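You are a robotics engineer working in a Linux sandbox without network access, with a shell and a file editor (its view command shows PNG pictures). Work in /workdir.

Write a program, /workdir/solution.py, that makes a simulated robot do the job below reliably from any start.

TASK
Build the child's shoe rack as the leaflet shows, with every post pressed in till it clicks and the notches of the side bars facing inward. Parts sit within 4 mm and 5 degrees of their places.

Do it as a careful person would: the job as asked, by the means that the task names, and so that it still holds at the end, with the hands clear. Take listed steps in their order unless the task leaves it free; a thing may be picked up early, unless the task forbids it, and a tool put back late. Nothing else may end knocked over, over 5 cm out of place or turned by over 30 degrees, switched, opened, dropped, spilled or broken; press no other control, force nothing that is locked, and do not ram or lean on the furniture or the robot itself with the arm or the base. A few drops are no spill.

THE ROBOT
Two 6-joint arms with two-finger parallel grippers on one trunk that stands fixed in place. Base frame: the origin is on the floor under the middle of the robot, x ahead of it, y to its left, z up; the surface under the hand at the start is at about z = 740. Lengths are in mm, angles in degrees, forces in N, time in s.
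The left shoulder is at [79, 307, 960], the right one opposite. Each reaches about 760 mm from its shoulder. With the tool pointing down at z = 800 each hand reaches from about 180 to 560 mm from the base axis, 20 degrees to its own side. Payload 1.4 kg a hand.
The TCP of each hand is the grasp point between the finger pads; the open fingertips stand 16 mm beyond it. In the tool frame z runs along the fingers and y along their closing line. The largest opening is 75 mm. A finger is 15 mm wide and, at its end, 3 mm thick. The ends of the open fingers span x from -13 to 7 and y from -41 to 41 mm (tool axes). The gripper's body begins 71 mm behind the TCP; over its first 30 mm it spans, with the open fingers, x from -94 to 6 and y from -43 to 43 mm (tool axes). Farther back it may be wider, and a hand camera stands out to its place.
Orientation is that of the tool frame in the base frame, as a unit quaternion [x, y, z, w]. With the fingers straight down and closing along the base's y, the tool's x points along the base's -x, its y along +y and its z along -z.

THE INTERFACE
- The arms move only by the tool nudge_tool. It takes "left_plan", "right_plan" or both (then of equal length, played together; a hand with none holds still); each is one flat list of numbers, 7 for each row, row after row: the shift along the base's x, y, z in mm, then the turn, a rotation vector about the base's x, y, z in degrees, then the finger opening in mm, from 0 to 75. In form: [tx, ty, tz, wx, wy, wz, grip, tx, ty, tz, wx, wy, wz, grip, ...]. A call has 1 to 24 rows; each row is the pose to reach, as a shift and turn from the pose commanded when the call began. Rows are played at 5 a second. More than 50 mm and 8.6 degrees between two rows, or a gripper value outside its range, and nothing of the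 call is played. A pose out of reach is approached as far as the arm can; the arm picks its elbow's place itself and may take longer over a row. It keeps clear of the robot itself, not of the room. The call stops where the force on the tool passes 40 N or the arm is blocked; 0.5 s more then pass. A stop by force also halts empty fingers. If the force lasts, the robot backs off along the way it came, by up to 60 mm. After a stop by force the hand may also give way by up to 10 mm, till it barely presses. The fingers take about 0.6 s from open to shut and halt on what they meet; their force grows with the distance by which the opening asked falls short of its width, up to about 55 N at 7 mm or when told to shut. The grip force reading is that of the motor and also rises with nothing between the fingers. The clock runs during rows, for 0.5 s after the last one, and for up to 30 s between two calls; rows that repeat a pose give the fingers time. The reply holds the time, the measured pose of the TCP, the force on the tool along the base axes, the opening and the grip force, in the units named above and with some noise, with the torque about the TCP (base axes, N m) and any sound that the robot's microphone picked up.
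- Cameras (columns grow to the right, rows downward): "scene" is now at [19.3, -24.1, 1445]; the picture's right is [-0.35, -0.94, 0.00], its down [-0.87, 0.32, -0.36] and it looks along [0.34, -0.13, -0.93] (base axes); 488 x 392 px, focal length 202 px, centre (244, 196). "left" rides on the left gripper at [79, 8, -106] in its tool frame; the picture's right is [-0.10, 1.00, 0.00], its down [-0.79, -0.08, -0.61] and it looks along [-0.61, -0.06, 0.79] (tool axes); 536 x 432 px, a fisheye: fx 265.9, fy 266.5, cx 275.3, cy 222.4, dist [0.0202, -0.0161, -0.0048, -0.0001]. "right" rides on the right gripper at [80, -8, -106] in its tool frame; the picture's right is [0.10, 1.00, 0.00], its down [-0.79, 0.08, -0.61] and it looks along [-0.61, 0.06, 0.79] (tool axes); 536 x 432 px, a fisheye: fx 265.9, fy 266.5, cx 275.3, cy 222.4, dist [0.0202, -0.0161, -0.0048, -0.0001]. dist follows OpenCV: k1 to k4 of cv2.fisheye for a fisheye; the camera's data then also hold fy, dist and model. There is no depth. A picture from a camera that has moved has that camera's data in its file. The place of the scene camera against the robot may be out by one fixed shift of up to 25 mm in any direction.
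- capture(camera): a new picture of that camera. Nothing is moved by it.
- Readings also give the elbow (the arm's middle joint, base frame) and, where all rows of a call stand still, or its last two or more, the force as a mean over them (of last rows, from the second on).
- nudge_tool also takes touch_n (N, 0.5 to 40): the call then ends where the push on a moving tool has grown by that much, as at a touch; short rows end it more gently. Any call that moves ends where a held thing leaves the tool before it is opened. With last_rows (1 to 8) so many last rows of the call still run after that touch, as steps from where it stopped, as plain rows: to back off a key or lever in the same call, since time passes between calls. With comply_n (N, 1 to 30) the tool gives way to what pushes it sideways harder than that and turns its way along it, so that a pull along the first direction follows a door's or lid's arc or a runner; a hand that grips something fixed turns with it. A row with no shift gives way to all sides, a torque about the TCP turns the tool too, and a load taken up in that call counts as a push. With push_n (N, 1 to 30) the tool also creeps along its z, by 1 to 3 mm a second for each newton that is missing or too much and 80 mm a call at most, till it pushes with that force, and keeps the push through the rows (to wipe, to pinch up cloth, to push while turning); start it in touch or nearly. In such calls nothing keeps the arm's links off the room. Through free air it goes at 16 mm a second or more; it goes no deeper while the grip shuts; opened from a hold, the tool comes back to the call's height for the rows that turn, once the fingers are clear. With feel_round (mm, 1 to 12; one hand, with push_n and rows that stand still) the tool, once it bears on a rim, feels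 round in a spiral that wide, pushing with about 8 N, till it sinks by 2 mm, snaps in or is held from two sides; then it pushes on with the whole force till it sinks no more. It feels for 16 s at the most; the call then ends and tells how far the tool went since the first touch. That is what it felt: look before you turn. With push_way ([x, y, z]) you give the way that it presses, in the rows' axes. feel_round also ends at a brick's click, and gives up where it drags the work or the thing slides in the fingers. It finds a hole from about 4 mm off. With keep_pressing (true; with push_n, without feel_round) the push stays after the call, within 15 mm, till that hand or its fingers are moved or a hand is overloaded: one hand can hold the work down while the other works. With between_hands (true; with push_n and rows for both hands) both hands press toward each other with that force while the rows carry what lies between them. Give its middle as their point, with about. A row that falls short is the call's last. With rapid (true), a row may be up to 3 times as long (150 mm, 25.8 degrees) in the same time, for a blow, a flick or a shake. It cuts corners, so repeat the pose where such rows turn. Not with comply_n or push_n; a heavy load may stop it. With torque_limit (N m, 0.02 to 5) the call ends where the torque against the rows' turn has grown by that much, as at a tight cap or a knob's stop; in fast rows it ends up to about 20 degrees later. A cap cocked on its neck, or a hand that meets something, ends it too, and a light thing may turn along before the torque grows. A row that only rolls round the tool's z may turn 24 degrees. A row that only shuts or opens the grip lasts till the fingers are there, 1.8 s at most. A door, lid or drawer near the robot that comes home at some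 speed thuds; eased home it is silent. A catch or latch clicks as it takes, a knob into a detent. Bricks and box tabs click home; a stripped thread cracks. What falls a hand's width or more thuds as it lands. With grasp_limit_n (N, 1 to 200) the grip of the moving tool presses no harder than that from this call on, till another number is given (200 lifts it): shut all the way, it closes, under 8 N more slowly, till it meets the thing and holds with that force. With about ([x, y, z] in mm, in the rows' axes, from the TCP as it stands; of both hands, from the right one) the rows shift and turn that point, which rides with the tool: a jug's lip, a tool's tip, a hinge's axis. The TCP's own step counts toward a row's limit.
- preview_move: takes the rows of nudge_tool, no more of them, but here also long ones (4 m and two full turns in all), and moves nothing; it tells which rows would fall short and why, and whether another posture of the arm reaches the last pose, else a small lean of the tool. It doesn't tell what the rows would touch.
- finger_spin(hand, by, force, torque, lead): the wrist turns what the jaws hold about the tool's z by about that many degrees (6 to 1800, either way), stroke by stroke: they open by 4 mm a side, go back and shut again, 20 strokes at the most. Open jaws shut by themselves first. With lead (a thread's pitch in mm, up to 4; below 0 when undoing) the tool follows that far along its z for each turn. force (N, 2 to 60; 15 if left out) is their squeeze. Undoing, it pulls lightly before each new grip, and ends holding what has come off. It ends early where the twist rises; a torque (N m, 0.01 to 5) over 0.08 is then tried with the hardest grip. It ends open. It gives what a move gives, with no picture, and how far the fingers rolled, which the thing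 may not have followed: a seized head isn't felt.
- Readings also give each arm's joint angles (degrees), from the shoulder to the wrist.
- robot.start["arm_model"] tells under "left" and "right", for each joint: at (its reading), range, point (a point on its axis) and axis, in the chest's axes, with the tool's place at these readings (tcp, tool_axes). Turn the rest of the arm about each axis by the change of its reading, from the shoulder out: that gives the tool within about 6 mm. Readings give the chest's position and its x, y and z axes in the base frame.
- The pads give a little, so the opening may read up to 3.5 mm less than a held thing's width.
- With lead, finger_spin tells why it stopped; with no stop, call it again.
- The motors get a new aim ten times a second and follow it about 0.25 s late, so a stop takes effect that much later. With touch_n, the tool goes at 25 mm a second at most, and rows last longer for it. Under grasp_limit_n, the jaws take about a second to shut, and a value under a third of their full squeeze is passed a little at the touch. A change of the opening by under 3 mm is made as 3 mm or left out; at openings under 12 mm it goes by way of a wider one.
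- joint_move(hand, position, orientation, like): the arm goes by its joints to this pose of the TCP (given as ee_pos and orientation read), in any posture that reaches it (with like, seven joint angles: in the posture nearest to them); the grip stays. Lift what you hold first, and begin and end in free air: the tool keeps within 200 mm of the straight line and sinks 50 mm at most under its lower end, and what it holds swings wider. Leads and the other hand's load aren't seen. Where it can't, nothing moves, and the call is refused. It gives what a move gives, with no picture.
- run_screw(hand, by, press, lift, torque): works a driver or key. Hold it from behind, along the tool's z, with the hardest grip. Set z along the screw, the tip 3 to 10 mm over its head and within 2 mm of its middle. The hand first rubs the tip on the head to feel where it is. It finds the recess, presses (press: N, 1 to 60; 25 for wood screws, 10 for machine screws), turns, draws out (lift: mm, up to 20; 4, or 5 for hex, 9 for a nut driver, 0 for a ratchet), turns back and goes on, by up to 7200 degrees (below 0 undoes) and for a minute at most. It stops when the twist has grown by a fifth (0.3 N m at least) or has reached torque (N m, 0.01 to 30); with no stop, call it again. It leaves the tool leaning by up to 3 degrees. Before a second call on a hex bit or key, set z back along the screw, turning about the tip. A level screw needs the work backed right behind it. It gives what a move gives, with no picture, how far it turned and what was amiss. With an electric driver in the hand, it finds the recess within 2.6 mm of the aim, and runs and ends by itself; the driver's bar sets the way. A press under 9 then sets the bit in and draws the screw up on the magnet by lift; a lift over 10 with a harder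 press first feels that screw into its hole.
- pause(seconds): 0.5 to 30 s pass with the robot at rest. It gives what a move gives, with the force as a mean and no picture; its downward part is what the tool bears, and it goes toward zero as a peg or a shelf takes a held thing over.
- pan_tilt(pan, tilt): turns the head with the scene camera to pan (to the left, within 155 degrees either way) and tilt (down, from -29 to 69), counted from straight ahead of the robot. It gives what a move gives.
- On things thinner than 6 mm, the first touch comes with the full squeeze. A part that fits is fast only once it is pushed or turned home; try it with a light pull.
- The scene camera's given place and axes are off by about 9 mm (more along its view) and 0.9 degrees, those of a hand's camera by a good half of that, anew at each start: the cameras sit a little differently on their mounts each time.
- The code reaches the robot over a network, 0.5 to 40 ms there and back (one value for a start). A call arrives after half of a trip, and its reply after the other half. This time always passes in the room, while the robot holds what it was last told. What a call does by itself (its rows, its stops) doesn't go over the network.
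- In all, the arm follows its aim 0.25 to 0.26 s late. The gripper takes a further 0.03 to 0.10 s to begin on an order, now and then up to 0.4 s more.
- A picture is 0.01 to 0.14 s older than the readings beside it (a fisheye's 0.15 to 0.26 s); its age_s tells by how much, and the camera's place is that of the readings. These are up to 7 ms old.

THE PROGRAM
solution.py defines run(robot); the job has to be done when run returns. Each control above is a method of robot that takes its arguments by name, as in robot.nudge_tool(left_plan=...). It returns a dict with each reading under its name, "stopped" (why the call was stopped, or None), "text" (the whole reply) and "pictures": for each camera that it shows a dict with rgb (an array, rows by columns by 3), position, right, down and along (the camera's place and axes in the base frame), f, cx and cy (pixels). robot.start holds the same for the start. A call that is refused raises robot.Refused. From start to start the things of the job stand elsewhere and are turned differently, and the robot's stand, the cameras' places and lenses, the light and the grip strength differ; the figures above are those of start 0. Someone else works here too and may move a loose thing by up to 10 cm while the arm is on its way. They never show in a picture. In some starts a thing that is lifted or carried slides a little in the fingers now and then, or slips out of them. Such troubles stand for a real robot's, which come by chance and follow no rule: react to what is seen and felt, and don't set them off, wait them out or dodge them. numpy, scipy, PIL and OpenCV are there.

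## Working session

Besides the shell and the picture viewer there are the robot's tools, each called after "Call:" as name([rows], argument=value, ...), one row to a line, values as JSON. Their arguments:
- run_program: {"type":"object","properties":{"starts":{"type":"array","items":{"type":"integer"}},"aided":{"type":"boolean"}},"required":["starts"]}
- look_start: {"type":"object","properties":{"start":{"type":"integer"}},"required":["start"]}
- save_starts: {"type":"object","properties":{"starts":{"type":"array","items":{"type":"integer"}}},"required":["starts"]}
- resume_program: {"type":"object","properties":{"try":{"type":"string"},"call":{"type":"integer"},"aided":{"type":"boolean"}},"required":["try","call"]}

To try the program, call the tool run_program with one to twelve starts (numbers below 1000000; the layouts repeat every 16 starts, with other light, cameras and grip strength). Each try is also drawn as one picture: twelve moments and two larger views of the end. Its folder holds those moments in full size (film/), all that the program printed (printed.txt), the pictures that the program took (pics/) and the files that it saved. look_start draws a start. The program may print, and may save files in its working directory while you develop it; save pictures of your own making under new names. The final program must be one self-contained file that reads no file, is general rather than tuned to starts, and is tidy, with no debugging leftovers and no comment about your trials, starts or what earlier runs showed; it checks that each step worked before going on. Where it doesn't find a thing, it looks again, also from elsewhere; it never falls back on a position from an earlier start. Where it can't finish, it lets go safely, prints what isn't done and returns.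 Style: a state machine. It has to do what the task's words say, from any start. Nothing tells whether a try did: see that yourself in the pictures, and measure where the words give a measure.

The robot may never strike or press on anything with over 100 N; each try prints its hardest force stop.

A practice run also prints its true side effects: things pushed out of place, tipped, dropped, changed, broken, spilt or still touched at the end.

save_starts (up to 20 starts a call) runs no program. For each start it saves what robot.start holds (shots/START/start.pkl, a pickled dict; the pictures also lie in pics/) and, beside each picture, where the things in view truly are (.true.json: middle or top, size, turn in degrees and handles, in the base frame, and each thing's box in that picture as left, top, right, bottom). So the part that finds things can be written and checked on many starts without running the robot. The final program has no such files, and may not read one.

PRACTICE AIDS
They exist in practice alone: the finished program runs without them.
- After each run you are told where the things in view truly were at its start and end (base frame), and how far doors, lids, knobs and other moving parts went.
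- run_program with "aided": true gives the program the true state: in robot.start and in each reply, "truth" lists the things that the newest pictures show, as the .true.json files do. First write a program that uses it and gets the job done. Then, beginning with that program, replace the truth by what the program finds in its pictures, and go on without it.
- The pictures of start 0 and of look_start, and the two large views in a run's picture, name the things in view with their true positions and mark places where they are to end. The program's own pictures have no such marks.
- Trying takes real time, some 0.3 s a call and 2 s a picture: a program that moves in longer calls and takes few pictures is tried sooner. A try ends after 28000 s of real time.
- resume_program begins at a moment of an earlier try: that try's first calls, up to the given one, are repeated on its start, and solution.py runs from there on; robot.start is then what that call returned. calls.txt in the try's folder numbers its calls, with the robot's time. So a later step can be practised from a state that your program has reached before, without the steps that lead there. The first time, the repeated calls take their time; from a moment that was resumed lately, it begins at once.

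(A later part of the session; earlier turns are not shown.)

View /workdir/v/a.png

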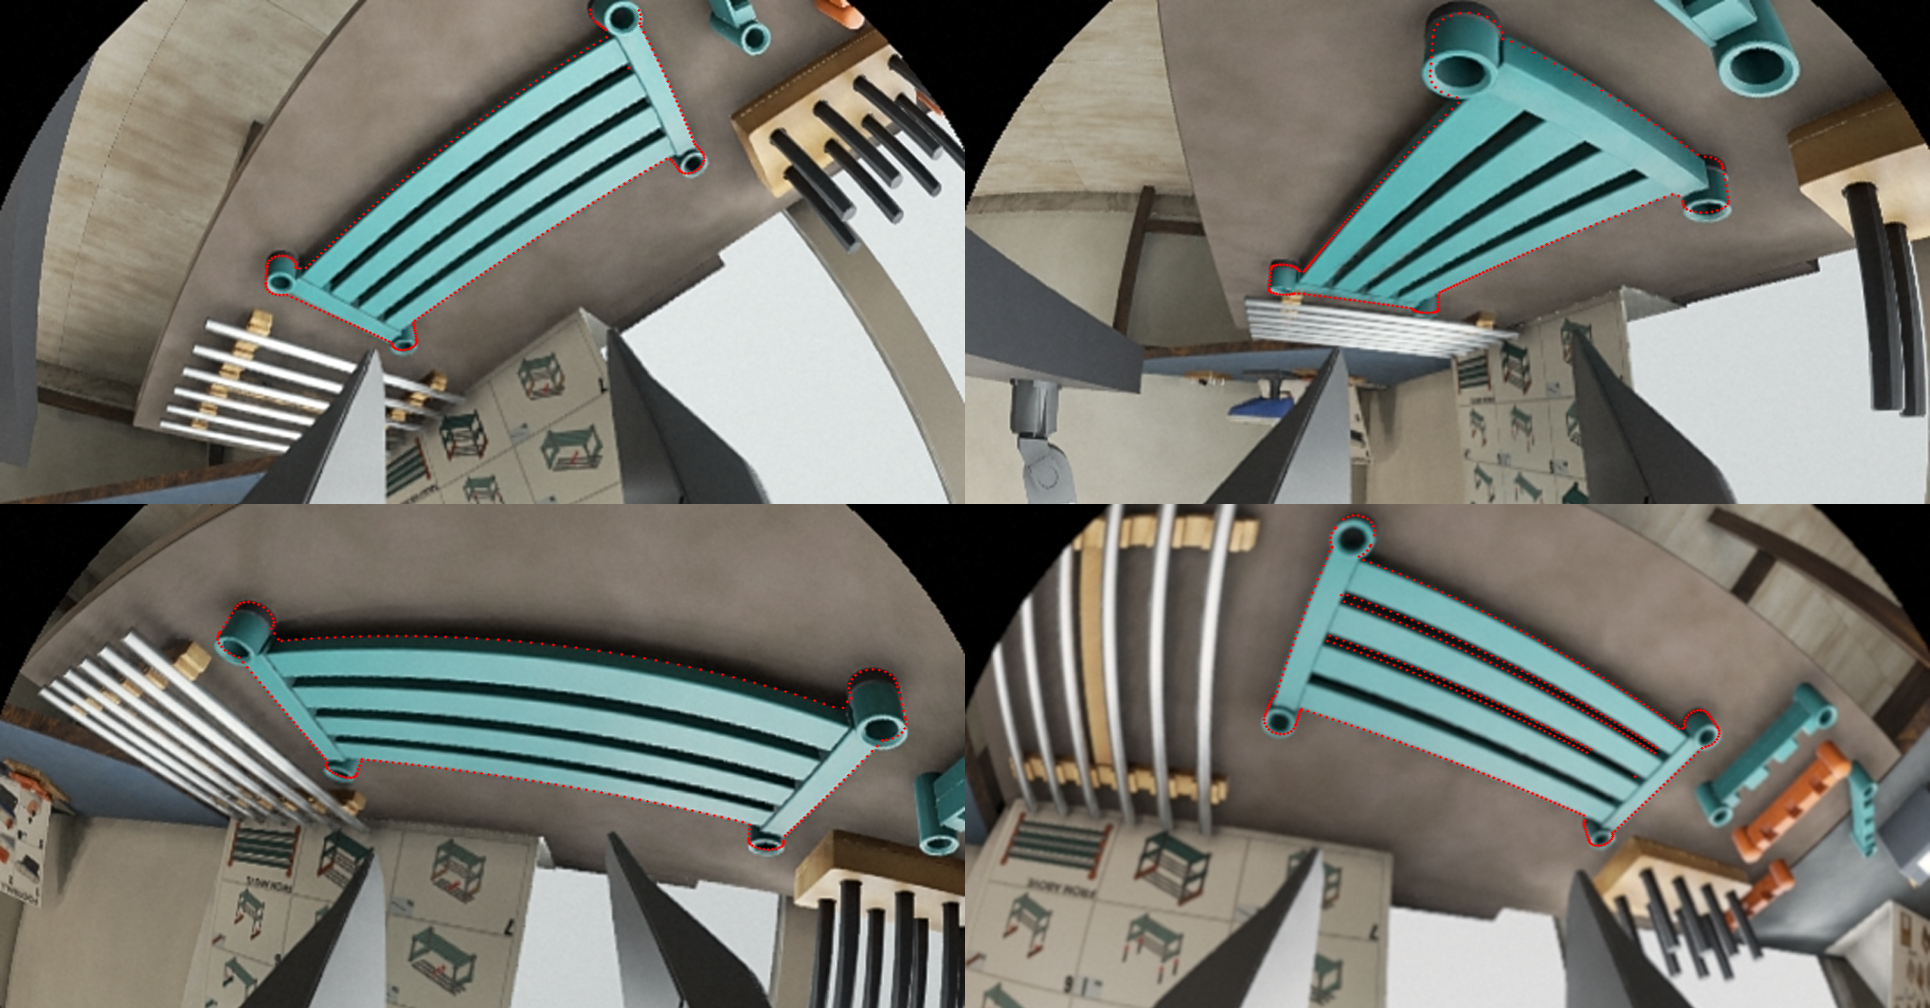

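```bash
cd /workdir/dev; cat > shp0.py <<'E'
from trk0 import *
np.set_printoptions(precision=2,suppress=True,linewidth=180)
def lines(shape,eye):
    P,D=shape.edges(eye); n=len(P)
    cr=getattr(shape,'creases',None)
    if cr is None: return P,D,np.zeros((n,3))
    return np.vstack([P,cr[0]]),np.vstack([D,cr[1]]),np.vstack([np.zeros((n,3)),cr[2]])
def outline2(v,shape,T,others=()):
    C=inv(T)@v.T; eye=C[:3,3]; P,D,O=lines(shape,eye); idx=np.arange(len(P))
    Pc=(P-eye)@C[:3,:3]; uv=v.pix(Pc); t=v.pix(Pc+0.3*D@C[:3,:3])-uv; dist=np.linalg.norm(Pc,axis=1)
    ok=(np.linalg.norm(t,axis=1)>0.03)&(uv[:,0]>4)&(uv[:,0]<v.w-5)&(uv[:,1]>4)&(uv[:,1]<v.h-5)
    if v.k is not None: ok&=np.linalg.norm(uv-v.c,axis=1)<262
    t=unit(t); n=np.c_[t[:,1],-t[:,0]]
    hit=lambda o: shape.cast(eye,v.ray(uv+o*n)@C[:3,:3].T)
    a,b=hit(-0.1),hit(0.1); cr=np.abs(O).sum(1)>0
    sil=(np.isinf(a)^np.isinf(b))&(np.abs(np.minimum(a,b)-dist)<5)
    side=((v.pix(Pc+O@C[:3,:3])-uv)*n).sum(1)
    n=np.where(np.where(cr,side<0,np.isinf(a))[:,None],-n,n)
    sil&=np.isinf(hit(2.5))&np.isfinite(hit(-2.))
    ok&=np.where(cr,(np.abs(side)>3)&(hit(0)>dist-2),sil)
    for s2,T2 in others:
        C2=inv(T2)@v.T
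        ok&=s2.cast(C2[:3,3],v.ray(uv)@C2[:3,:3].T)>dist
        if s2.colour==shape.colour: ok&=np.isinf(s2.cast(C2[:3,3],v.ray(uv+3*n)@C2[:3,:3].T))
    return idx[ok],P[ok],uv[ok],n[ok],cr[ok]
def meas2(v,shape,T,reach,others=()):
    idx,P,uv,n,cr=outline2(v,shape,T,others); m=uv.copy(); ok=np.zeros(len(m),bool)
    for sel,c in((~cr,shape.colour),(cr,'light')):
        if sel.any(): m[sel],ok[sel]=measure(v,uv[sel],n[sel],c,reach)
    return idx[ok],m[ok],n[ok]
def draw2(v,shape,T,img=None,s=2):
    if img is None: img=cv2.resize(v.rgb[:,:,::-1].astype(np.uint8),None,fx=s,fy=s,interpolation=cv2.INTER_CUBIC)
    _,P,uv,n,cr=outline2(v,shape,T)
    for u,c in zip((uv+.5)*s-.5,cr): cv2.circle(img,tuple(np.round(u*16).astype(int)),16,(0,255,255) if c else (0,0,255),-1,cv2.LINE_AA,4)
    return img
def bundle(make,par,free,obs,reaches=(6,4,3,2,2,2),sig=2.):
    p0=dict(par)
    for reach in reaches:
        sh=make(**par); M=[meas2(v,sh,T,reach) for v,T in obs]
        for it in range(2):
            sh=make(**par); shs=[make(**{**par,k:par[k]+1e-5}) for k in free]
            Hs=np.eye(len(free))/sig**2; gs=np.array([par[k]-p0[k] for k in free])/sig**2; keep=[]; res=[]
            if it==1 and any(len(lines(sh,(inv(T)@v.T)[:3,3])[0])!=c for (v,T),c in zip(obs,cnt)): break
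            cnt=[len(lines(sh,(inv(T)@v.T)[:3,3])[0]) for v,T in obs]
            for (v,T),(idx,m,n) in zip(obs,M):
                eye=(inv(T)@v.T)[:3,3]; P=lines(sh,eye)[0][idx]
                f=lambda P,d:((v.pix(apply(inv(v.T@twist(d))@T,P))-m)*n).sum(1)
                z=np.zeros(6); r=f(P,z); eps=np.array([.01]*3+[1e-4]*3)
                A=np.array([(f(P,np.eye(6)[i]*eps[i])-r)/eps[i] for i in range(6)]).T
                B=np.array([(f(lines(s,eye)[0][idx],z)-r)/1e-5 for s in shs]).T
                w=(1/(1+(r/(reach*.25))**2))[:,None]; Hi=np.linalg.inv(A.T@(w*A)+np.diag([.01]*3+[100]*3)); AB=A.T@(w*B); ga=A.T@(w[:,0]*r)
                Hs+=B.T@(w*B)-AB.T@Hi@AB; gs+=B.T@(w[:,0]*r)-AB.T@Hi@ga; keep.append((Hi,AB,ga)); res.append(np.median(abs(r)))
            d=-np.linalg.solve(Hs,gs)
            for k,x in zip(free,d): par[k]+=x
            for (v,T),(Hi,AB,ga) in zip(obs,keep): v.T=v.T@twist(-Hi@(ga+AB@d))
        print(reach,{k:round(float(x),2) for k,x in par.items()})
    print(np.array(res))
    return par
def shelf2(a=156,b=73,r=12.4,z0=4,ew=9,ez0=8,ez1=22,sw=12,sp=32,sz0=12,sz1=20,rh=8.5):
    s=Shape('teal',[[x-ew,x+ew,-b+10,b-10,ez0,ez1] for x in(-a,a)]+[[-a+.1,a-.1,y*sp-sw,y*sp+sw,sz0,sz1] for y in(-1.5,-.5,.5,1.5)],[[x,y,z0,26,r] for x in(-a,a) for y in(-b,b)],step=5.03)
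    P=[];D=[];O=[]
    for y in(-1.5,-.5,.5,1.5):
        for sg in(-1,1):
            if abs(y+sg*.5)>1.9: continue
            for x in np.arange(-135,136,10): P.append([x,y*sp+sg*sw,sz1]);D.append([1,0,0]);O.append([0,sg*8,0])
    s.creases=[np.array(x,float) for x in(P,D,O)]
    return s
E
cat > t2.py <<'E'
import pickle,cv2,sys,time
sys.path.insert(0,'..')
from mont import mont
from shp0 import *
L=[e for e in pickle.load(open('../runs/005_start4/log.pkl','rb')) if e['kind']=='pic' and e['tag']=='cal']
S=pose(rot('z',-98),[447,-34,740]); obs=[]
par=dict(a=156,b=73,r=12.4,z0=4,ew=9,ez0=8,ez1=20,sw=12,sp=32,sz0=10,sz1=18)
for e in L:
    v=View(e['pic']); sc=coarse(v,shelf2(**par),S); obs.append((v,S))
par=bundle(shelf2,par,[k for k in par if k!='a'],obs,(8,8,6,4,3,3,2,2,2))
for (v,T),e in zip(obs,L): print(e['h'],v.T[:3,3]-v.given[:3,3],np.degrees(logm(v.T[:3,:3]@v.given[:3,:3].T)),np.degrees(logm(v.given[:3,:3].T@v.T[:3,:3])))
pickle.dump([v.T for v,T in obs],open('Ts.pkl','wb'))
mont([draw2(obs[i][0],shelf2(**par),S)[:560] for i in (3,6,10,20)],'../v/a.png',2,0.9)
E
python3 t2.py
```

```text
8 {'a': 156.0, 'b': 72.28, 'r': 11.81, 'z0': 7.6, 'ew': 8.77, 'ez0': 5.75, 'ez1': 20.48, 'sw': 11.45, 'sp': 31.94, 'sz0': 11.45, 'sz1': 18.64}
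8 {'a': 156.0, 'b': 72.3, 'r': 11.86, 'z0': 7.77, 'ew': 8.63, 'ez0': 5.17, 'ez1': 20.63, 'sw': 11.43, 'sp': 32.05, 'sz0': 11.77, 'sz1': 18.83}
6 {'a': 156.0, 'b': 72.22, 'r': 12.18, 'z0': 7.73, 'ew': 8.93, 'ez0': 5.04, 'ez1': 20.25, 'sw': 11.45, 'sp': 32.16, 'sz0': 11.7, 'sz1': 18.5}
4 {'a': 156.0, 'b': 72.25, 'r': 12.34, 'z0': 7.46, 'ew': 9.06, 'ez0': 4.77, 'ez1': 19.79, 'sw': 11.46, 'sp': 32.2, 'sz0': 11.29, 'sz1': 17.97}
3 {'a': 156.0, 'b': 72.3, 'r': 12.39, 'z0': 7.2, 'ew': 9.11, 'ez0': 4.51, 'ez1': 19.48, 'sw': 11.46, 'sp': 32.2, 'sz0': 10.99, 'sz1': 17.59}
3 {'a': 156.0, 'b': 72.32, 'r': 12.4, 'z0': 7.17, 'ew': 9.13, 'ez0': 4.46, 'ez1': 19.42, 'sw': 11.46, 'sp': 32.2, 'sz0': 10.94, 'sz1': 17.51}
2 {'a': 156.0, 'b': 72.35, 'r': 12.43, 'z0': 7.06, 'ew': 9.11, 'ez0': 4.42, 'ez1': 19.34, 'sw': 11.47, 'sp': 32.19, 'sz0': 11.01, 'sz1': 17.39}
2 {'a': 156.0, 'b': 72.41, 'r': 12.43, 'z0': 7.01, 'ew': 9.11, 'ez0': 4.39, 'ez1': 19.33, 'sw': 11.48, 'sp': 32.18, 'sz0': 11.23, 'sz1': 17.37}
2 {'a': 156.0, 'b': 72.43, 'r': 12.44, 'z0': 6.97, 'ew': 9.13, 'ez0': 4.36, 'ez1': 19.3, 'sw': 11.48, 'sp': 32.17, 'sz0': 11.43, 'sz1': 17.37}
[0.28 0.29 0.23 0.31 0.35 0.18 0.13 0.37 0.16 0.31 0.2  0.22 0.2  0.31 0.22 0.24 0.19 0.23 0.27 0.14 0.27 0.25 0.27 0.27]
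left [-17.08   4.9    4.79] [-1.06  0.88  2.81] [ 0.56  1.77 -2.52]
left [-14.35   7.66   7.34] [-0.49  1.75  3.24] [ 0.76  1.49 -3.32]
left [-12.     8.88   7.53] [-0.54  1.73  3.35] [ 0.5   1.5  -3.46]
left [-12.96  13.12   2.57] [-1.54  3.6   2.11] [-0.13  1.84 -4.04]
left [-13.23   4.59  10.52] [-0.46  2.35  3.25] [ 0.86  2.67 -2.9 ]
left [-10.63   5.65   3.68] [-1.23  2.06  2.15] [ 1.12  2.05 -2.23]
left [-10.68   2.64   3.22] [-1.21  1.43  2.16] [ 0.65  2.27 -1.62]
left [-10.76   8.21   1.75] [-1.99  1.83  1.68] [ 0.66  0.9  -2.98]
left [-10.87   3.41   2.75] [-1.23  1.63  2.01] [ 0.83  2.21 -1.62]
left [-10.8   10.15   4.88] [-1.38  3.42  2.07] [ 0.53  1.77 -3.8 ]
left [-7.17 11.47  7.31] [-0.44  2.08  3.89] [ 0.02  1.43 -4.19]
left [-11.06   0.36   9.93] [-0.59  1.68  3.15] [ 1.2   1.99 -2.78]
right [ 1.81 -2.2  -2.29] [-1.73  1.99  1.19] [ 2.56  0.28 -1.31]
right [-1.45 -2.74 -5.74] [-2.69  0.88  1.13] [ 2.73  0.98 -0.92]
right [ 0.23 -3.46 -5.77] [-2.34  1.75  1.67] [ 2.41  2.32 -0.41]
right [-0.2  -0.13 -6.71] [-2.7   1.51  1.36] [2.53 2.24 0.03]
right [ 4.55 -5.28 -6.02] [-2.28  1.97  1.54] [ 2.94  0.51 -1.59]
right [ 10.17 -12.38 -18.23] [-2.46 -0.11  2.13] [ 1.2   2.57 -1.59]
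right [ 1.58 -4.71 -3.88] [-2.31  1.72  1.22] [2.23 2.17 0.31]
right [ 2.47 -6.34 -7.01] [-2.48  1.93  1.42] [ 2.28  0.46 -2.55]
right [ 0.78 -1.4  -4.13] [-2.04  1.82  1.41] [ 2.65  0.17 -1.56]
right [ 0.66 -4.49 -4.4 ] [-2.74  1.75  1.06] [ 3.04  1.56 -0.16]
right [ 1.13 -2.12 -4.08] [-2.04  1.94  1.64] [ 2.54  0.21 -2.02]
right [-0.91 -2.6  -6.71] [-1.88  1.61  1.53] [1.85 2.23 0.26]
```

View /workdir/v/a.png

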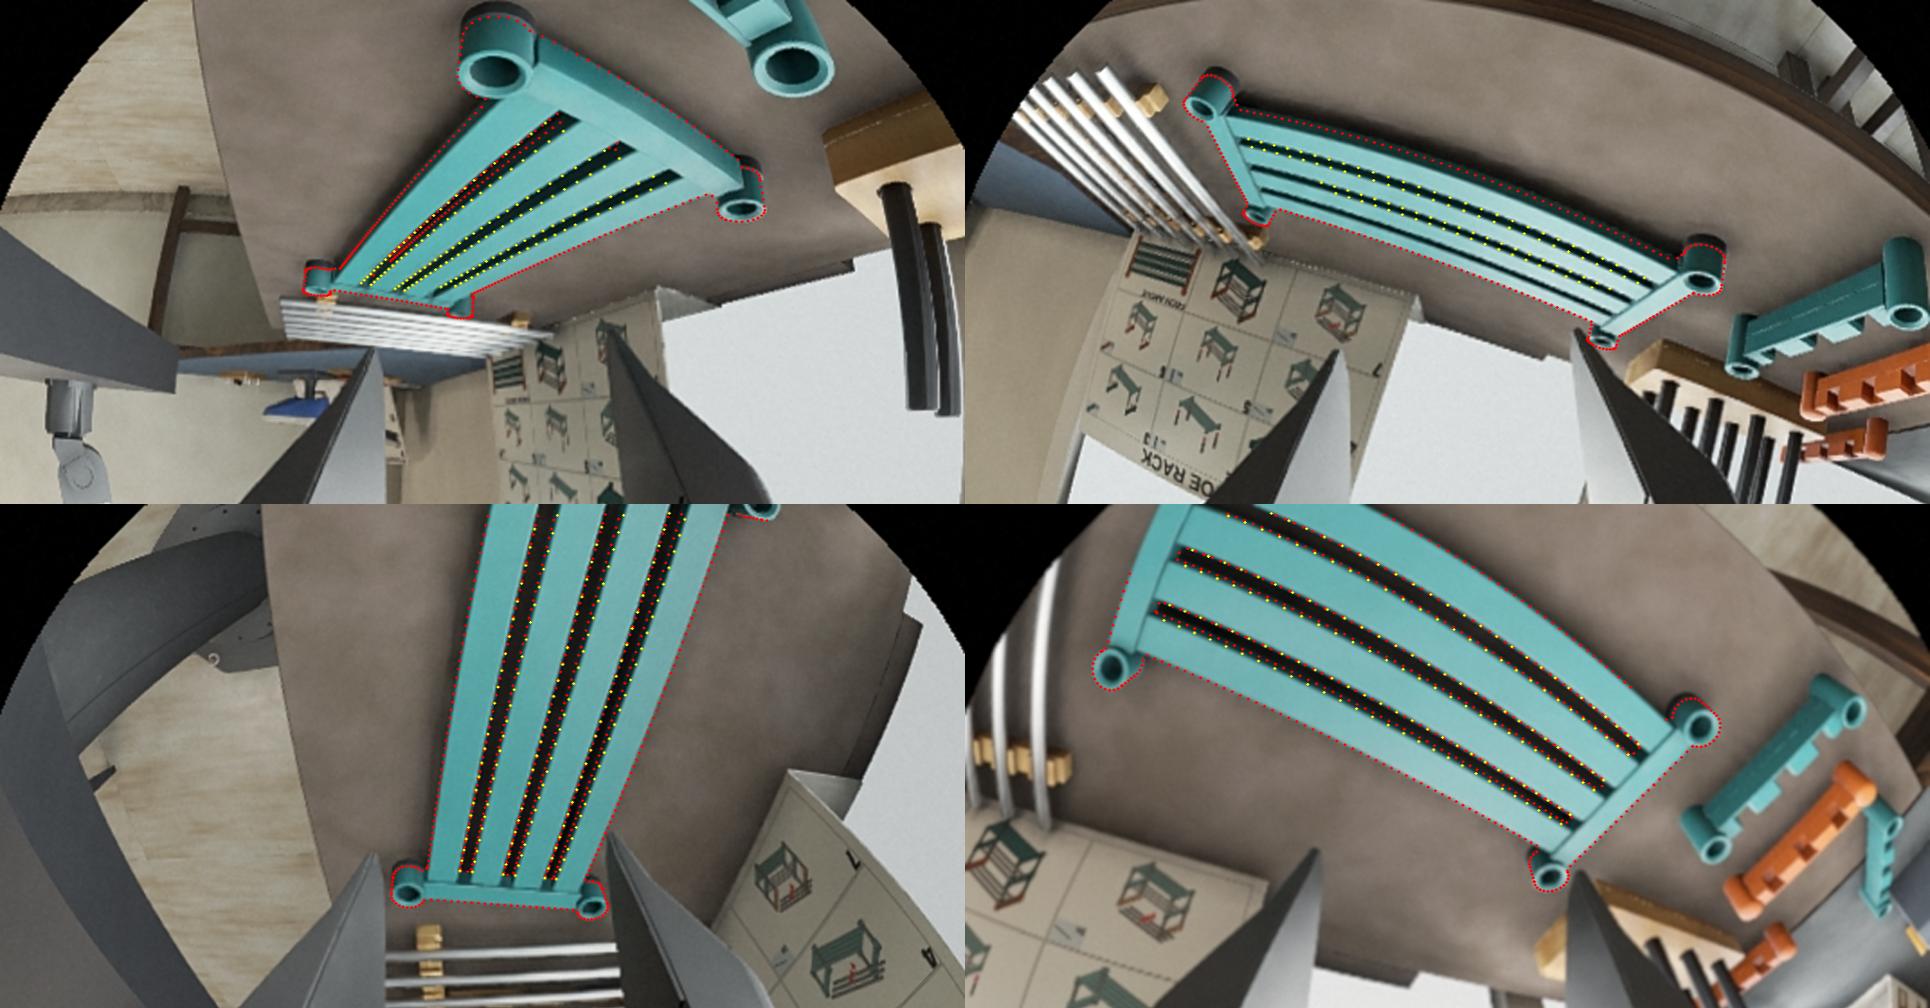

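```bash
cd /workdir/dev; cat > t3.py <<'E'
import pickle,cv2,sys,time
from shp0 import *
from scipy.optimize import least_squares
L=[e for e in pickle.load(open('../runs/005_start4/log.pkl','rb')) if e['kind']=='pic' and e['tag']=='cal']
Ts=pickle.load(open('Ts.pkl','rb')); st=pickle.load(open('../shots/4/start.pkl','rb'))
for h in ('left','right'):
    k=Kin(st,h); D=[]
    for i,(e,T) in enumerate(zip(L,Ts)):
        if e['h']!=h or i==17: continue
        v=View(e['pic']); q=np.radians(np.array(e['r'][h+'_joint angles'])[J]); M=pose(Ro.from_quat(e['r'][h+'_orientation']).as_matrix(),e['r'][h+'_ee_pos'])
        D.append((q,M,v.given,T)); X=inv(M)@v.given
    print(h,'mount',X[:3,3],X[:3,:3].ravel())
    def tau(q):
        T,Jc,P=k.fk(q,True); A=Jc[3:].T
        ms=[(1,(P[1]+P[2])/2,1.2),(2,(P[2]+P[3])/2,1.0),(3,P[4],.45),(4,P[5],.4),(5,P[5]+.35*(T[:3,3]-P[5]),.7)]
        return np.array([sum(A[j]@np.cross(c-P[j],[0,0,-9.81*m])/1000 for l,c,m in ms if l>=j) for j in range(6)])
    for name,use in [('offs',[1,0,0,0,0]),('offs+mount',[1,1,0,0,0]),('offs+mount+base',[1,1,1,0,0]),('offs+mount+flex',[1,1,0,1,0]),('offs+mount+gain',[1,1,0,0,1]),('all',[1,1,1,1,1])]:
        def res(x,show=False):
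            x=x.reshape(5,6); y=x*np.array(use)[:,None]; out=[]
            for q,M,G,T in D:
                qq=q+np.radians(y[0]+y[3]*tau(q)+y[4]*(q-D[0][0]))
                Pd=twist(np.r_[y[2,:3],np.radians(y[2,3:])])@k.fk(qq)@inv(k.fk(q))@G@twist(np.r_[y[1,:3],np.radians(y[1,3:])])
                out.append(np.r_[T[:3,3]-Pd[:3,3],np.degrees(logm(T[:3,:3]@Pd[:3,:3].T))])
            out=np.array(out)
            if show: return out
            return np.r_[(out*[1,1,1,4,4,4]).ravel(),x[0]/3,x[1]/[3,3,3,.4,.4,.4],x[2]/[3,3,3,1,1,1],x[3]/1,x[4]/2]
        s=least_squares(res,np.zeros(30)); o=res(s.x,True); print(name,'rms',o.std(0)); print(s.x.reshape(5,6)[np.array(use)>0])
    print(o)
E
python3 t3.py
```

```text
left mount [  79.09    9.48 -105.74] [-0.1  -0.79 -0.61  1.   -0.08 -0.06  0.   -0.61  0.79]
offs rms [3.48 3.84 1.64 0.31 0.3  0.32]
[[-0.64 -2.36  2.05  1.33 -0.76  2.88]]
offs+mount rms [2.39 1.79 1.23 0.25 0.22 0.32]
[[-0.48 -0.4   0.57  1.23 -0.56  3.  ]
 [ 1.06  2.02 -9.09 -0.48 -0.03 -0.14]]
offs+mount+base rms [1.75 1.56 0.99 0.24 0.2  0.26]
[[-2.12  0.47 -0.23  1.73 -1.1   3.43]
 [ 0.96  2.97 -9.61 -0.45  0.08 -0.07]
 [ 5.09  6.24 -4.24  0.07 -0.85 -1.83]]
offs+mount+flex rms [2.36 1.76 1.23 0.24 0.23 0.31]
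[[-0.48 -0.2   0.2   1.19 -0.53  3.01]
 [ 1.    2.02 -9.05 -0.49 -0.06 -0.16]
 [-0.   -0.02  0.06  0.05  0.31  0.94]]
offs+mount+gain rms [2.14 1.81 1.16 0.25 0.19 0.33]
[[-0.27 -0.76  0.5   1.38 -0.47  2.98]
 [ 1.05  0.5  -7.85 -0.24 -0.01 -0.13]
 [ 1.17  0.37  0.23  0.07  0.49 -0.3 ]]
all rms [1.63 1.5  0.81 0.24 0.2  0.25]
[[-2.23  1.31 -1.04  1.59 -1.09  3.44]
 [ 0.48  0.9  -7.89 -0.41 -0.   -0.11]
 [ 5.43  6.6  -2.6   0.02 -0.98 -1.96]
 [ 0.   -0.07  0.02  0.8   0.44  0.2 ]
 [ 0.38  1.4   0.83  0.82 -0.02 -0.04]]
[[-3.21 -0.5  -1.78 -0.08 -0.43 -0.05]
 [-1.74 -2.26  0.7   0.24 -0.13  0.16]
 [-0.53 -0.55  0.32  0.05 -0.09  0.04]
 [ 0.15  1.83  0.03 -0.05 -0.01 -0.18]
 [-1.41 -1.82  1.6   0.52 -0.19  0.37]
 [ 0.92  1.53 -0.27 -0.04  0.13 -0.07]
 [ 0.77 -0.35  0.35 -0.01 -0.04  0.14]
 [ 1.89  2.64 -0.79 -0.4   0.15 -0.5 ]
 [ 0.51  0.45  0.02  0.09  0.06  0.09]
 [ 1.63  1.09 -0.81 -0.16  0.08 -0.31]
 [ 2.68  0.6   0.1  -0.34  0.33  0.35]
 [-1.05 -1.92  0.25  0.19  0.28 -0.25]]
right mount [  79.06   -8.09 -106.5 ] [ 0.1  -0.79 -0.61  1.    0.08  0.06  0.   -0.61  0.79]
offs rms [2.24 1.96 1.91 0.29 0.3  0.29]
[[ 0.03  1.61 -0.46  1.62  0.37 -1.51]]
offs+mount rms [1.13 1.79 1.51 0.22 0.34 0.28]
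[[-0.4   0.76 -0.31  1.94  0.35 -1.81]
 [ 2.75 -1.9   4.68  0.43  0.32  0.06]]
offs+mount+base rms [0.94 1.15 1.08 0.2  0.26 0.29]
[[-0.31  0.23  0.35  1.96  0.64 -0.8 ]
 [ 3.64 -2.04  4.22  0.4   0.13 -0.1 ]
 [ 2.76 -3.94 -0.3   0.13 -0.03  1.07]]
offs+mount+flex rms [1.13 1.82 1.2  0.27 0.27 0.28]
[[-0.39  1.77  0.01  1.82  0.37 -1.81]
 [ 2.75 -0.95  3.44  0.4   0.3   0.04]
 [ 0.   -0.09 -0.05 -0.16 -0.81 -0.08]]
offs+mount+gain rms [1.25 1.73 1.19 0.27 0.27 0.27]
[[-0.3   1.09 -0.31  1.66  0.37 -1.8 ]
 [ 2.79 -0.97  3.11  0.48  0.33  0.06]
 [-0.61 -0.48  0.07  0.16  0.66 -0.01]]
all rms [0.96 1.12 1.09 0.2  0.25 0.28]
[[-0.19  0.48  0.03  1.86  0.69 -0.78]
 [ 3.67 -1.45  3.62  0.37  0.13 -0.1 ]
 [ 2.68 -3.52 -0.93  0.17 -0.04  1.09]
 [-0.   -0.01  0.03  0.15 -0.1  -0.04]
 [-0.84 -0.08 -0.15 -0.09 -0.2  -0.03]]
[[-0.33  0.12  2.16  0.17 -0.16 -0.43]
 [-1.43  0.7  -1.7  -0.32 -0.65 -0.33]
 [-0.72  0.54 -0.72  0.17  0.23  0.39]
 [-0.17  2.42  0.05 -0.35 -0.15  0.31]
 [ 1.9  -1.42 -0.46  0.04  0.05  0.36]
 [ 1.78 -1.21  0.86  0.04  0.33 -0.27]
 [-0.49 -0.71 -1.52 -0.05  0.09  0.11]
 [ 0.05  0.39 -0.13 -0.06 -0.08 -0.24]
 [ 0.39 -0.9   0.78 -0.32  0.16 -0.16]
 [-0.09  0.88  1.02  0.04  0.02  0.12]
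 [-0.58 -1.2  -0.42  0.23 -0.16  0.18]]
```

```bash
cd /workdir/dev; cat > t4.py <<'E'
import pickle,cv2,sys,time
from shp0 import *
from scipy.optimize import least_squares
LL=pickle.load(open('../runs/005_start4/log.pkl','rb'))
L=[(e,LL[i-1]) for i,e in enumerate(LL) if e['kind']=='pic' and e['tag']=='cal']
st=pickle.load(open('../shots/4/start.pkl','rb'))
S=pose(rot('z',-98),[447,-34,740]); par=dict(a=155.8,b=72.5,r=12.5,z0=7,ew=9,ez0=4.5,ez1=19.5,sw=11.5,sp=32.1,sz0=11.5,sz1=17.5); sh=shelf2(**par)
Ts=pickle.load(open('Ts.pkl','rb'))
for h in ('left','right'):
    k=Kin(st,h); D=[]
    for i,((e,mv),T) in enumerate(zip(L,Ts)):
        if e['h']!=h: continue
        v=View(e['pic']); v.T=T; q=np.radians(np.array(e['r'][h+'_joint angles'])[J])
        idx,m,n=meas2(v,sh,S,2); P=apply(S,lines(sh,(inv(S)@v.T)[:3,3])[0][idx])
        D.append((q,np.clip((mv['qc']-q)/np.radians([.4,1.2,1.2,1.1,1,1]),-1,1),v,P,m,n))
    def tau(q):
        T,Jc,P=k.fk(q,True); A=Jc[3:].T
        ms=[(1,(P[1]+P[2])/2,1.2),(2,(P[2]+P[3])/2,1.0),(3,P[4],.45),(4,P[5],.4),(5,P[5]+.35*(T[:3,3]-P[5]),.7)]
        return np.array([sum(A[j]@np.cross(c-P[j],[0,0,-9.81*m])/1000 for l,c,m in ms if l>=j) for j in range(6)])
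    TA=[tau(d[0]) for d in D]; G=[inv(k.fk(d[0]))@d[2].given for d in D]
    for name,use in [('base',[1,1,1,0,0,0,0]),('+lash',[1,1,1,0,1,0,0]),('+flex',[1,1,1,1,0,0,0]),('+intr',[1,1,1,0,0,1,0]),('+gravlash',[1,1,1,0,0,0,1]),('all',[1,1,1,1,1,1,1])]:
        def res(x,show=False):
            x=x.reshape(7,6); y=x*np.array(use)[:,None]; out=[]
            for (q,sg,v,P,m,n),ta,g in zip(D,TA,G):
                qq=q+np.radians(y[0]+y[3]*ta+y[4]*sg+y[6]*np.tanh(ta/.03))
                Pd=twist(np.r_[y[2,:3],np.radians(y[2,3:])])@k.fk(qq)@g@twist(np.r_[y[1,:3],np.radians(y[1,3:])])
                u=v.pix(apply(inv(Pd),P))-v.c; u=u*(1+y[5,0]/100+y[5,1]/100*(u*u).sum(1)[:,None]/266**2)+v.c+y[5,2:4]
                out.append(((u-m)*n).sum(1))
            if show: return np.array([np.median(abs(o)) for o in out])
            return np.r_[np.concatenate(out),x[0]/3,x[1]/[3,3,3,.4,.4,.4],x[2]/[3,3,3,1,1,1],x[3]/1,x[4]/1,x[5]/2,x[6]]
        s=least_squares(res,np.zeros(42),loss='soft_l1',f_scale=.7); o=res(s.x,True); print(h,name,'cost %.0f'%s.cost,o); print(s.x.reshape(7,6)[np.array(use)>0][(3 if name not in('base','all') else 0):])
        if name=='base': pickle.dump(s.x.reshape(7,6),open(f'cal4_{h}.pkl','wb'))
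E
python3 t4.py
```

```text
left base cost 1548 [0.55 0.48 0.35 0.49 0.6  0.8  0.68 0.98 0.37 0.54 0.48 0.69]
[[ -2.39   0.78  -0.8    2.15  -0.9    2.31]
 [  6.93   3.96 -11.68  -0.52  -1.11  -0.26]
 [  0.36 -13.75  -5.24  -0.2   -0.68  -0.29]]
left +lash cost 1099 [0.55 0.29 0.44 0.47 0.4  0.28 0.22 0.5  0.35 0.53 0.24 0.3 ]
[[-0.3  -0.09 -0.08 -0.05 -0.1  -0.17]]
left +flex cost 1424 [0.51 0.51 0.28 0.48 0.38 0.59 0.85 0.6  0.48 0.49 0.52 0.56]
[[-0.    0.12 -0.31 -0.    1.24  4.19]]
left +intr cost 1471 [0.51 0.45 0.35 0.48 0.56 0.78 0.83 0.92 0.38 0.47 0.41 0.68]
[[-1.89  0.25  5.53 -5.09  0.    0.  ]]
left +gravlash cost 1510 [0.53 0.48 0.31 0.43 0.59 0.81 0.76 0.73 0.47 0.49 0.45 0.63]
[[-0.    0.11 -0.07  0.16  0.07  0.23]]
left all cost 1061 [0.55 0.3  0.41 0.49 0.44 0.29 0.23 0.53 0.33 0.42 0.24 0.36]
[[-3.3   1.38 -0.33  0.83 -1.09  3.06]
 [ 3.54 -0.41 -6.27 -0.26 -0.13 -0.12]
 [ 1.83 -0.47  0.47 -0.11 -1.09 -2.2 ]
 [-0.   -0.02  0.01  0.23  0.68  0.01]
 [-0.29 -0.07 -0.07 -0.06 -0.1  -0.11]
 [-1.15  0.14  1.74 -1.73 -0.   -0.  ]
 [-0.    0.13 -0.04  0.09  0.01  0.08]]
right base cost 2527 [1.11 0.56 1.72 0.54 0.44 1.94 0.55 0.9  0.57 0.69 0.59 0.4 ]
[[-3.84  2.83  0.24  1.68 -0.04 -0.26]
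 [-2.76 -1.17 -2.38 -0.45  1.4  -0.12]
 [13.96 -5.23  0.5  -0.25 -1.57  3.77]]
right +lash cost 934 [0.22 0.35 0.24 0.26 0.48 0.3  0.28 0.2  0.31 0.38 0.36 0.28]
[[-0.23 -0.14 -0.08 -0.13 -0.15 -0.01]]
right +flex cost 1721 [0.9  0.45 0.6  0.35 0.48 0.46 0.41 0.66 0.43 0.43 0.45 0.45]
[[-0.    0.39  0.65  2.65  4.31  6.69]]
right +intr cost 2448 [1.08 0.48 1.49 0.54 0.4  1.84 0.67 0.76 0.57 0.66 0.56 0.47]
[[ 1.51  1.38 -8.76  5.82  0.    0.  ]]
right +gravlash cost 2317 [1.11 0.57 1.06 0.61 0.52 1.46 0.64 0.98 0.58 0.4  0.53 0.41]
[[-0.    0.22  0.11  0.11  0.36  0.58]]
right all cost 850 [0.25 0.33 0.27 0.28 0.3  0.28 0.3  0.24 0.31 0.28 0.32 0.28]
[[-2.75 -0.63 -0.01  2.05 -0.77 -0.97]
 [ 7.09 -7.47  8.58  0.1   0.58  0.08]
 [28.03 -6.75 -3.46  0.11 -1.89  3.22]
 [ 0.    0.15  0.03  1.44  0.83  0.14]
 [-0.23 -0.15 -0.1  -0.09 -0.1  -0.05]
 [-0.12 -0.14  4.1   1.17  0.    0.  ]
 [ 0.   -0.07 -0.    0.17  0.18 -0.07]]
```

```bash
cd /workdir; cat > solution.py <<'E'
import sys; sys.path.insert(0,'/workdir/dev')
from base0 import *
def run(robot):
    b=B(robot); h='left'; k=b.k[h]
    b.go('right',tool([300,-450,1000]))
    T=tool([440,10,930],-35,25); b.go(h,T); q0=k.ik(T,b.q(h))[0]
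    b.go(h,T,hold=2)
    q0=b.q(h)
    d=np.radians([.5,1.6,1.5,1.5,1.1,1.1])
    for j in range(5):
        for u in [-2,2,1.5,1.2,1,.8,.5,0,-.5,-1,0,.5,1]:
            q=q0.copy(); q[j]+=u*d[j]
            b.go(h,k.fk(q),tag='j%d %.1f'%(j,u),hold=0); b.cap(h,'j%d %.1f'%(j,u))
        q0=b.q(h)
    b.save()
E
```

```text
(no output)
```

Call:
run_program(starts=[4])

```text
start 4: the program ran to its end; ended at 123 s after 198 calls; force stops 0; side effects: none; picture: runs/006_start4/film.png
truly, at the start (base frame, mm): bottom shelf middle [447.0, -34.0, 753.0], turned -98.0 degrees; middle side bar middle [379.0, 434.0, 760.0], turned 153.0 degrees; middle side bar middle [388.0, 208.0, 760.0], turned 83.0 degrees; rack rail middle [475.0, -259.0, 758.0], turned 0.0 degrees; rack rail middle [475.0, -299.0, 758.0], turned 0.0 degrees; rack rail middle [475.0, -339.0, 758.0], turned 0.0 degrees; top side bar middle [421.0, 300.0, 759.0], turned -93.0 degrees; top side bar middle [590.0, 407.0, 759.0], turned -93.0 degrees; rack rail middle [475.0, -379.0, 758.0], turned 0.0 degrees; rack rail middle [475.0, -419.0, 758.0], turned 0.0 degrees; rack rail middle [475.0, -459.0, 758.0], turned 0.0 degrees; rack post middle [566.0, 336.0, 807.0], turned -90.0 degrees; rack post middle [566.0, 286.0, 807.0], turned -90.0 degrees; rack post middle [566.0, 236.0, 807.0], turned -90.0 degrees; rack post middle [566.0, 186.0, 807.0], turned -90.0 degrees; rack post middle [616.0, 336.0, 807.0], turned -90.0 degrees
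truly, at the end (base frame, mm): bottom shelf middle [447.0, -34.0, 753.0], turned -98.0 degrees; middle side bar middle [379.0, 434.0, 760.0], turned 153.0 degrees; middle side bar middle [388.0, 208.0, 760.0], turned 83.0 degrees; rack rail middle [475.0, -259.0, 758.0], turned 0.0 degrees; rack rail middle [475.0, -299.0, 758.0], turned 0.0 degrees; rack rail middle [475.0, -339.0, 758.0], turned 0.0 degrees; top side bar middle [421.0, 300.0, 759.0], turned -93.0 degrees; top side bar middle [590.0, 407.0, 759.0], turned -93.0 degrees; rack rail middle [475.0, -379.0, 758.0], turned 0.0 degrees; rack rail middle [475.0, -419.0, 758.0], turned 0.0 degrees; rack rail middle [475.0, -459.0, 758.0], turned 0.0 degrees; rack post middle [566.0, 336.0, 807.0], turned -90.0 degrees; rack post middle [566.0, 286.0, 807.0], turned -90.0 degrees; rack post middle [566.0, 236.0, 807.0], turned -90.0 degrees; rack post middle [566.0, 186.0, 807.0], turned -90.0 degrees; rack post middle [616.0, 336.0, 807.0], turned -90.0 degrees
 0.7  0.  -0.1] F [0.3, 0.3, -0.6] g 74.9  
j3 0.5 left p [421.   19.2 922.9] dp [-2.99  2.84 -0.02] dq [-0.1  -0.   -0.2   1.15  0.   -0.1 ] F [-2.7, 1.8, -0.3] g 74.9  
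j3 0.0 left p [421.9  18.7 923. ] dp [-4.56  4.25 -0.6 ] dq [-0.1 -0.  -0.2  1.7  0.  -0.1] F [-1.6, 1.9, -0.4] g 74.9  
j3 -0.5 left p [423.7  16.9 923.7] dp [-5.22  4.35 -0.62] dq [-0.   -0.   -0.2   1.85 -0.    0.  ] F [-0.6, 1.4, -0.4] g 74.9  
j3 -1.0 left p [427.1  15.4 924.4] dp [-4.28  4.75 -0.68] dq [-0.1 -0.  -0.2  1.8  0.  -0.1] F [-1.1, 1.6, 0.3] g 74.9  
j3 0.0 left p [426.9  15.  924.5] dp [0.44 0.55 0.9 ] dq [-0.1 -0.  -0.2  0.2  0.   0. ] F [-0.3, -0.5, -0.1] g 74.9  
j3 0.5 left p [426.8  15.  924.4] dp [ 2.81 -1.36  1.48] dq [-0.1  -0.   -0.2  -0.45 -0.   -0.1 ] F [-0.6, -0.2, 0.1] g 74.9  
j3 1.0 left p [426.   15.3 924.3] dp [ 4.49 -2.98  2.02] dq [-0.  -0.  -0.2 -1.  -0.  -0.1] F [-0.2, 1.1, -0.9] g 74.9  
j4 -2.0 left p [424.4  13.2 924.2] dp [ 3.12  2.71 -0.08] dq [-0.1 -0.   0.  -0.1  1.2 -0. ] F [-1.0, 1.7, -0.7] g 74.9  
j4 2.0 left p [426.5  16.3 924.3] dp [-2.63 -4.25  0.15] dq [ 0.1 -0.  -0.1 -0.  -1.6  0. ] F [1.6, -1.3, 1.4] g 74.9  
j4 1.5 left p [427.5  17.6 924.5] dp [-0.67 -1.68  0.38] dq [ 0.    0.    0.   -0.   -0.55  0.  ] F [1.2, -0.8, 0.7] g 74.9  
j4 1.2 left p [427.7  18.2 924.2] dp [ 0.12 -0.32  0.09] dq [-0.1   0.1  -0.    0.   -0.22 -0.  ] F [-1.7, 0.5, -0.1] g 74.9  
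j4 1.0 left p [427.6  17.9 924.3] dp [ 0.4  -0.11  0.2 ] dq [ 0.   0.  -0.  -0.1 -0.1  0. ] F [-0.8, 0.1, -0.1] g 74.9  
j4 0.8 left p [427.2  17.4 924.3] dp [ 0.39 -0.11  0.2 ] dq [-0.    0.   -0.    0.    0.12  0.1 ] F [1.0, -0.5, -0.5] g 74.9  
j4 0.5 left p [427.3  17.6 924.2] dp [1.08 0.85 0.1 ] dq [-0.    0.   -0.    0.    0.45  0.1 ] F [-1.3, 0.5, -1.1] g 74.9  
j4 0.0 left p [426.9  17.  924.3] dp [1.66 1.51 0.19] dq [-0.  -0.   0.  -0.1  0.9 -0. ] F [0.7, -0.7, 0.3] g 74.9  
j4 -0.5 left p [426.9  17.  924.3] dp [2.64 2.77 0.17] dq [-0.1  -0.    0.   -0.1   1.05 -0.  ] F [-0.1, -1.0, 0.0] g 74.9  
j4 -1.0 left p [426.1  15.7 924.2] dp [2.83 2.72 0.03] dq [-0.1  0.  -0.  -0.1  1.2  0.1] F [-0.6, -0.5, -0.5] g 74.9  
j4 0.0 left p [425.9  15.5 924.2] dp [0.66 0.01 0.09] dq [-0.   0.  -0.  -0.1  0.2  0.1] F [0.6, -0.2, 0.8] g 74.9  
j4 0.5 left p [426.3  16.2 924.1] dp [ 0.08 -0.55  0.  ] dq [-0.1   0.   -0.   -0.1  -0.35  0.  ] F [1.3, -0.5, 0.3] g 74.9  
j4 1.0 left p [426.3  16.2 924.1] dp [-0.9  -1.81 -0.  ] dq [ 0.  -0.   0.  -0.1 -0.8  0. ] F [1.1, -0.5, 0.3] g 74.9
```

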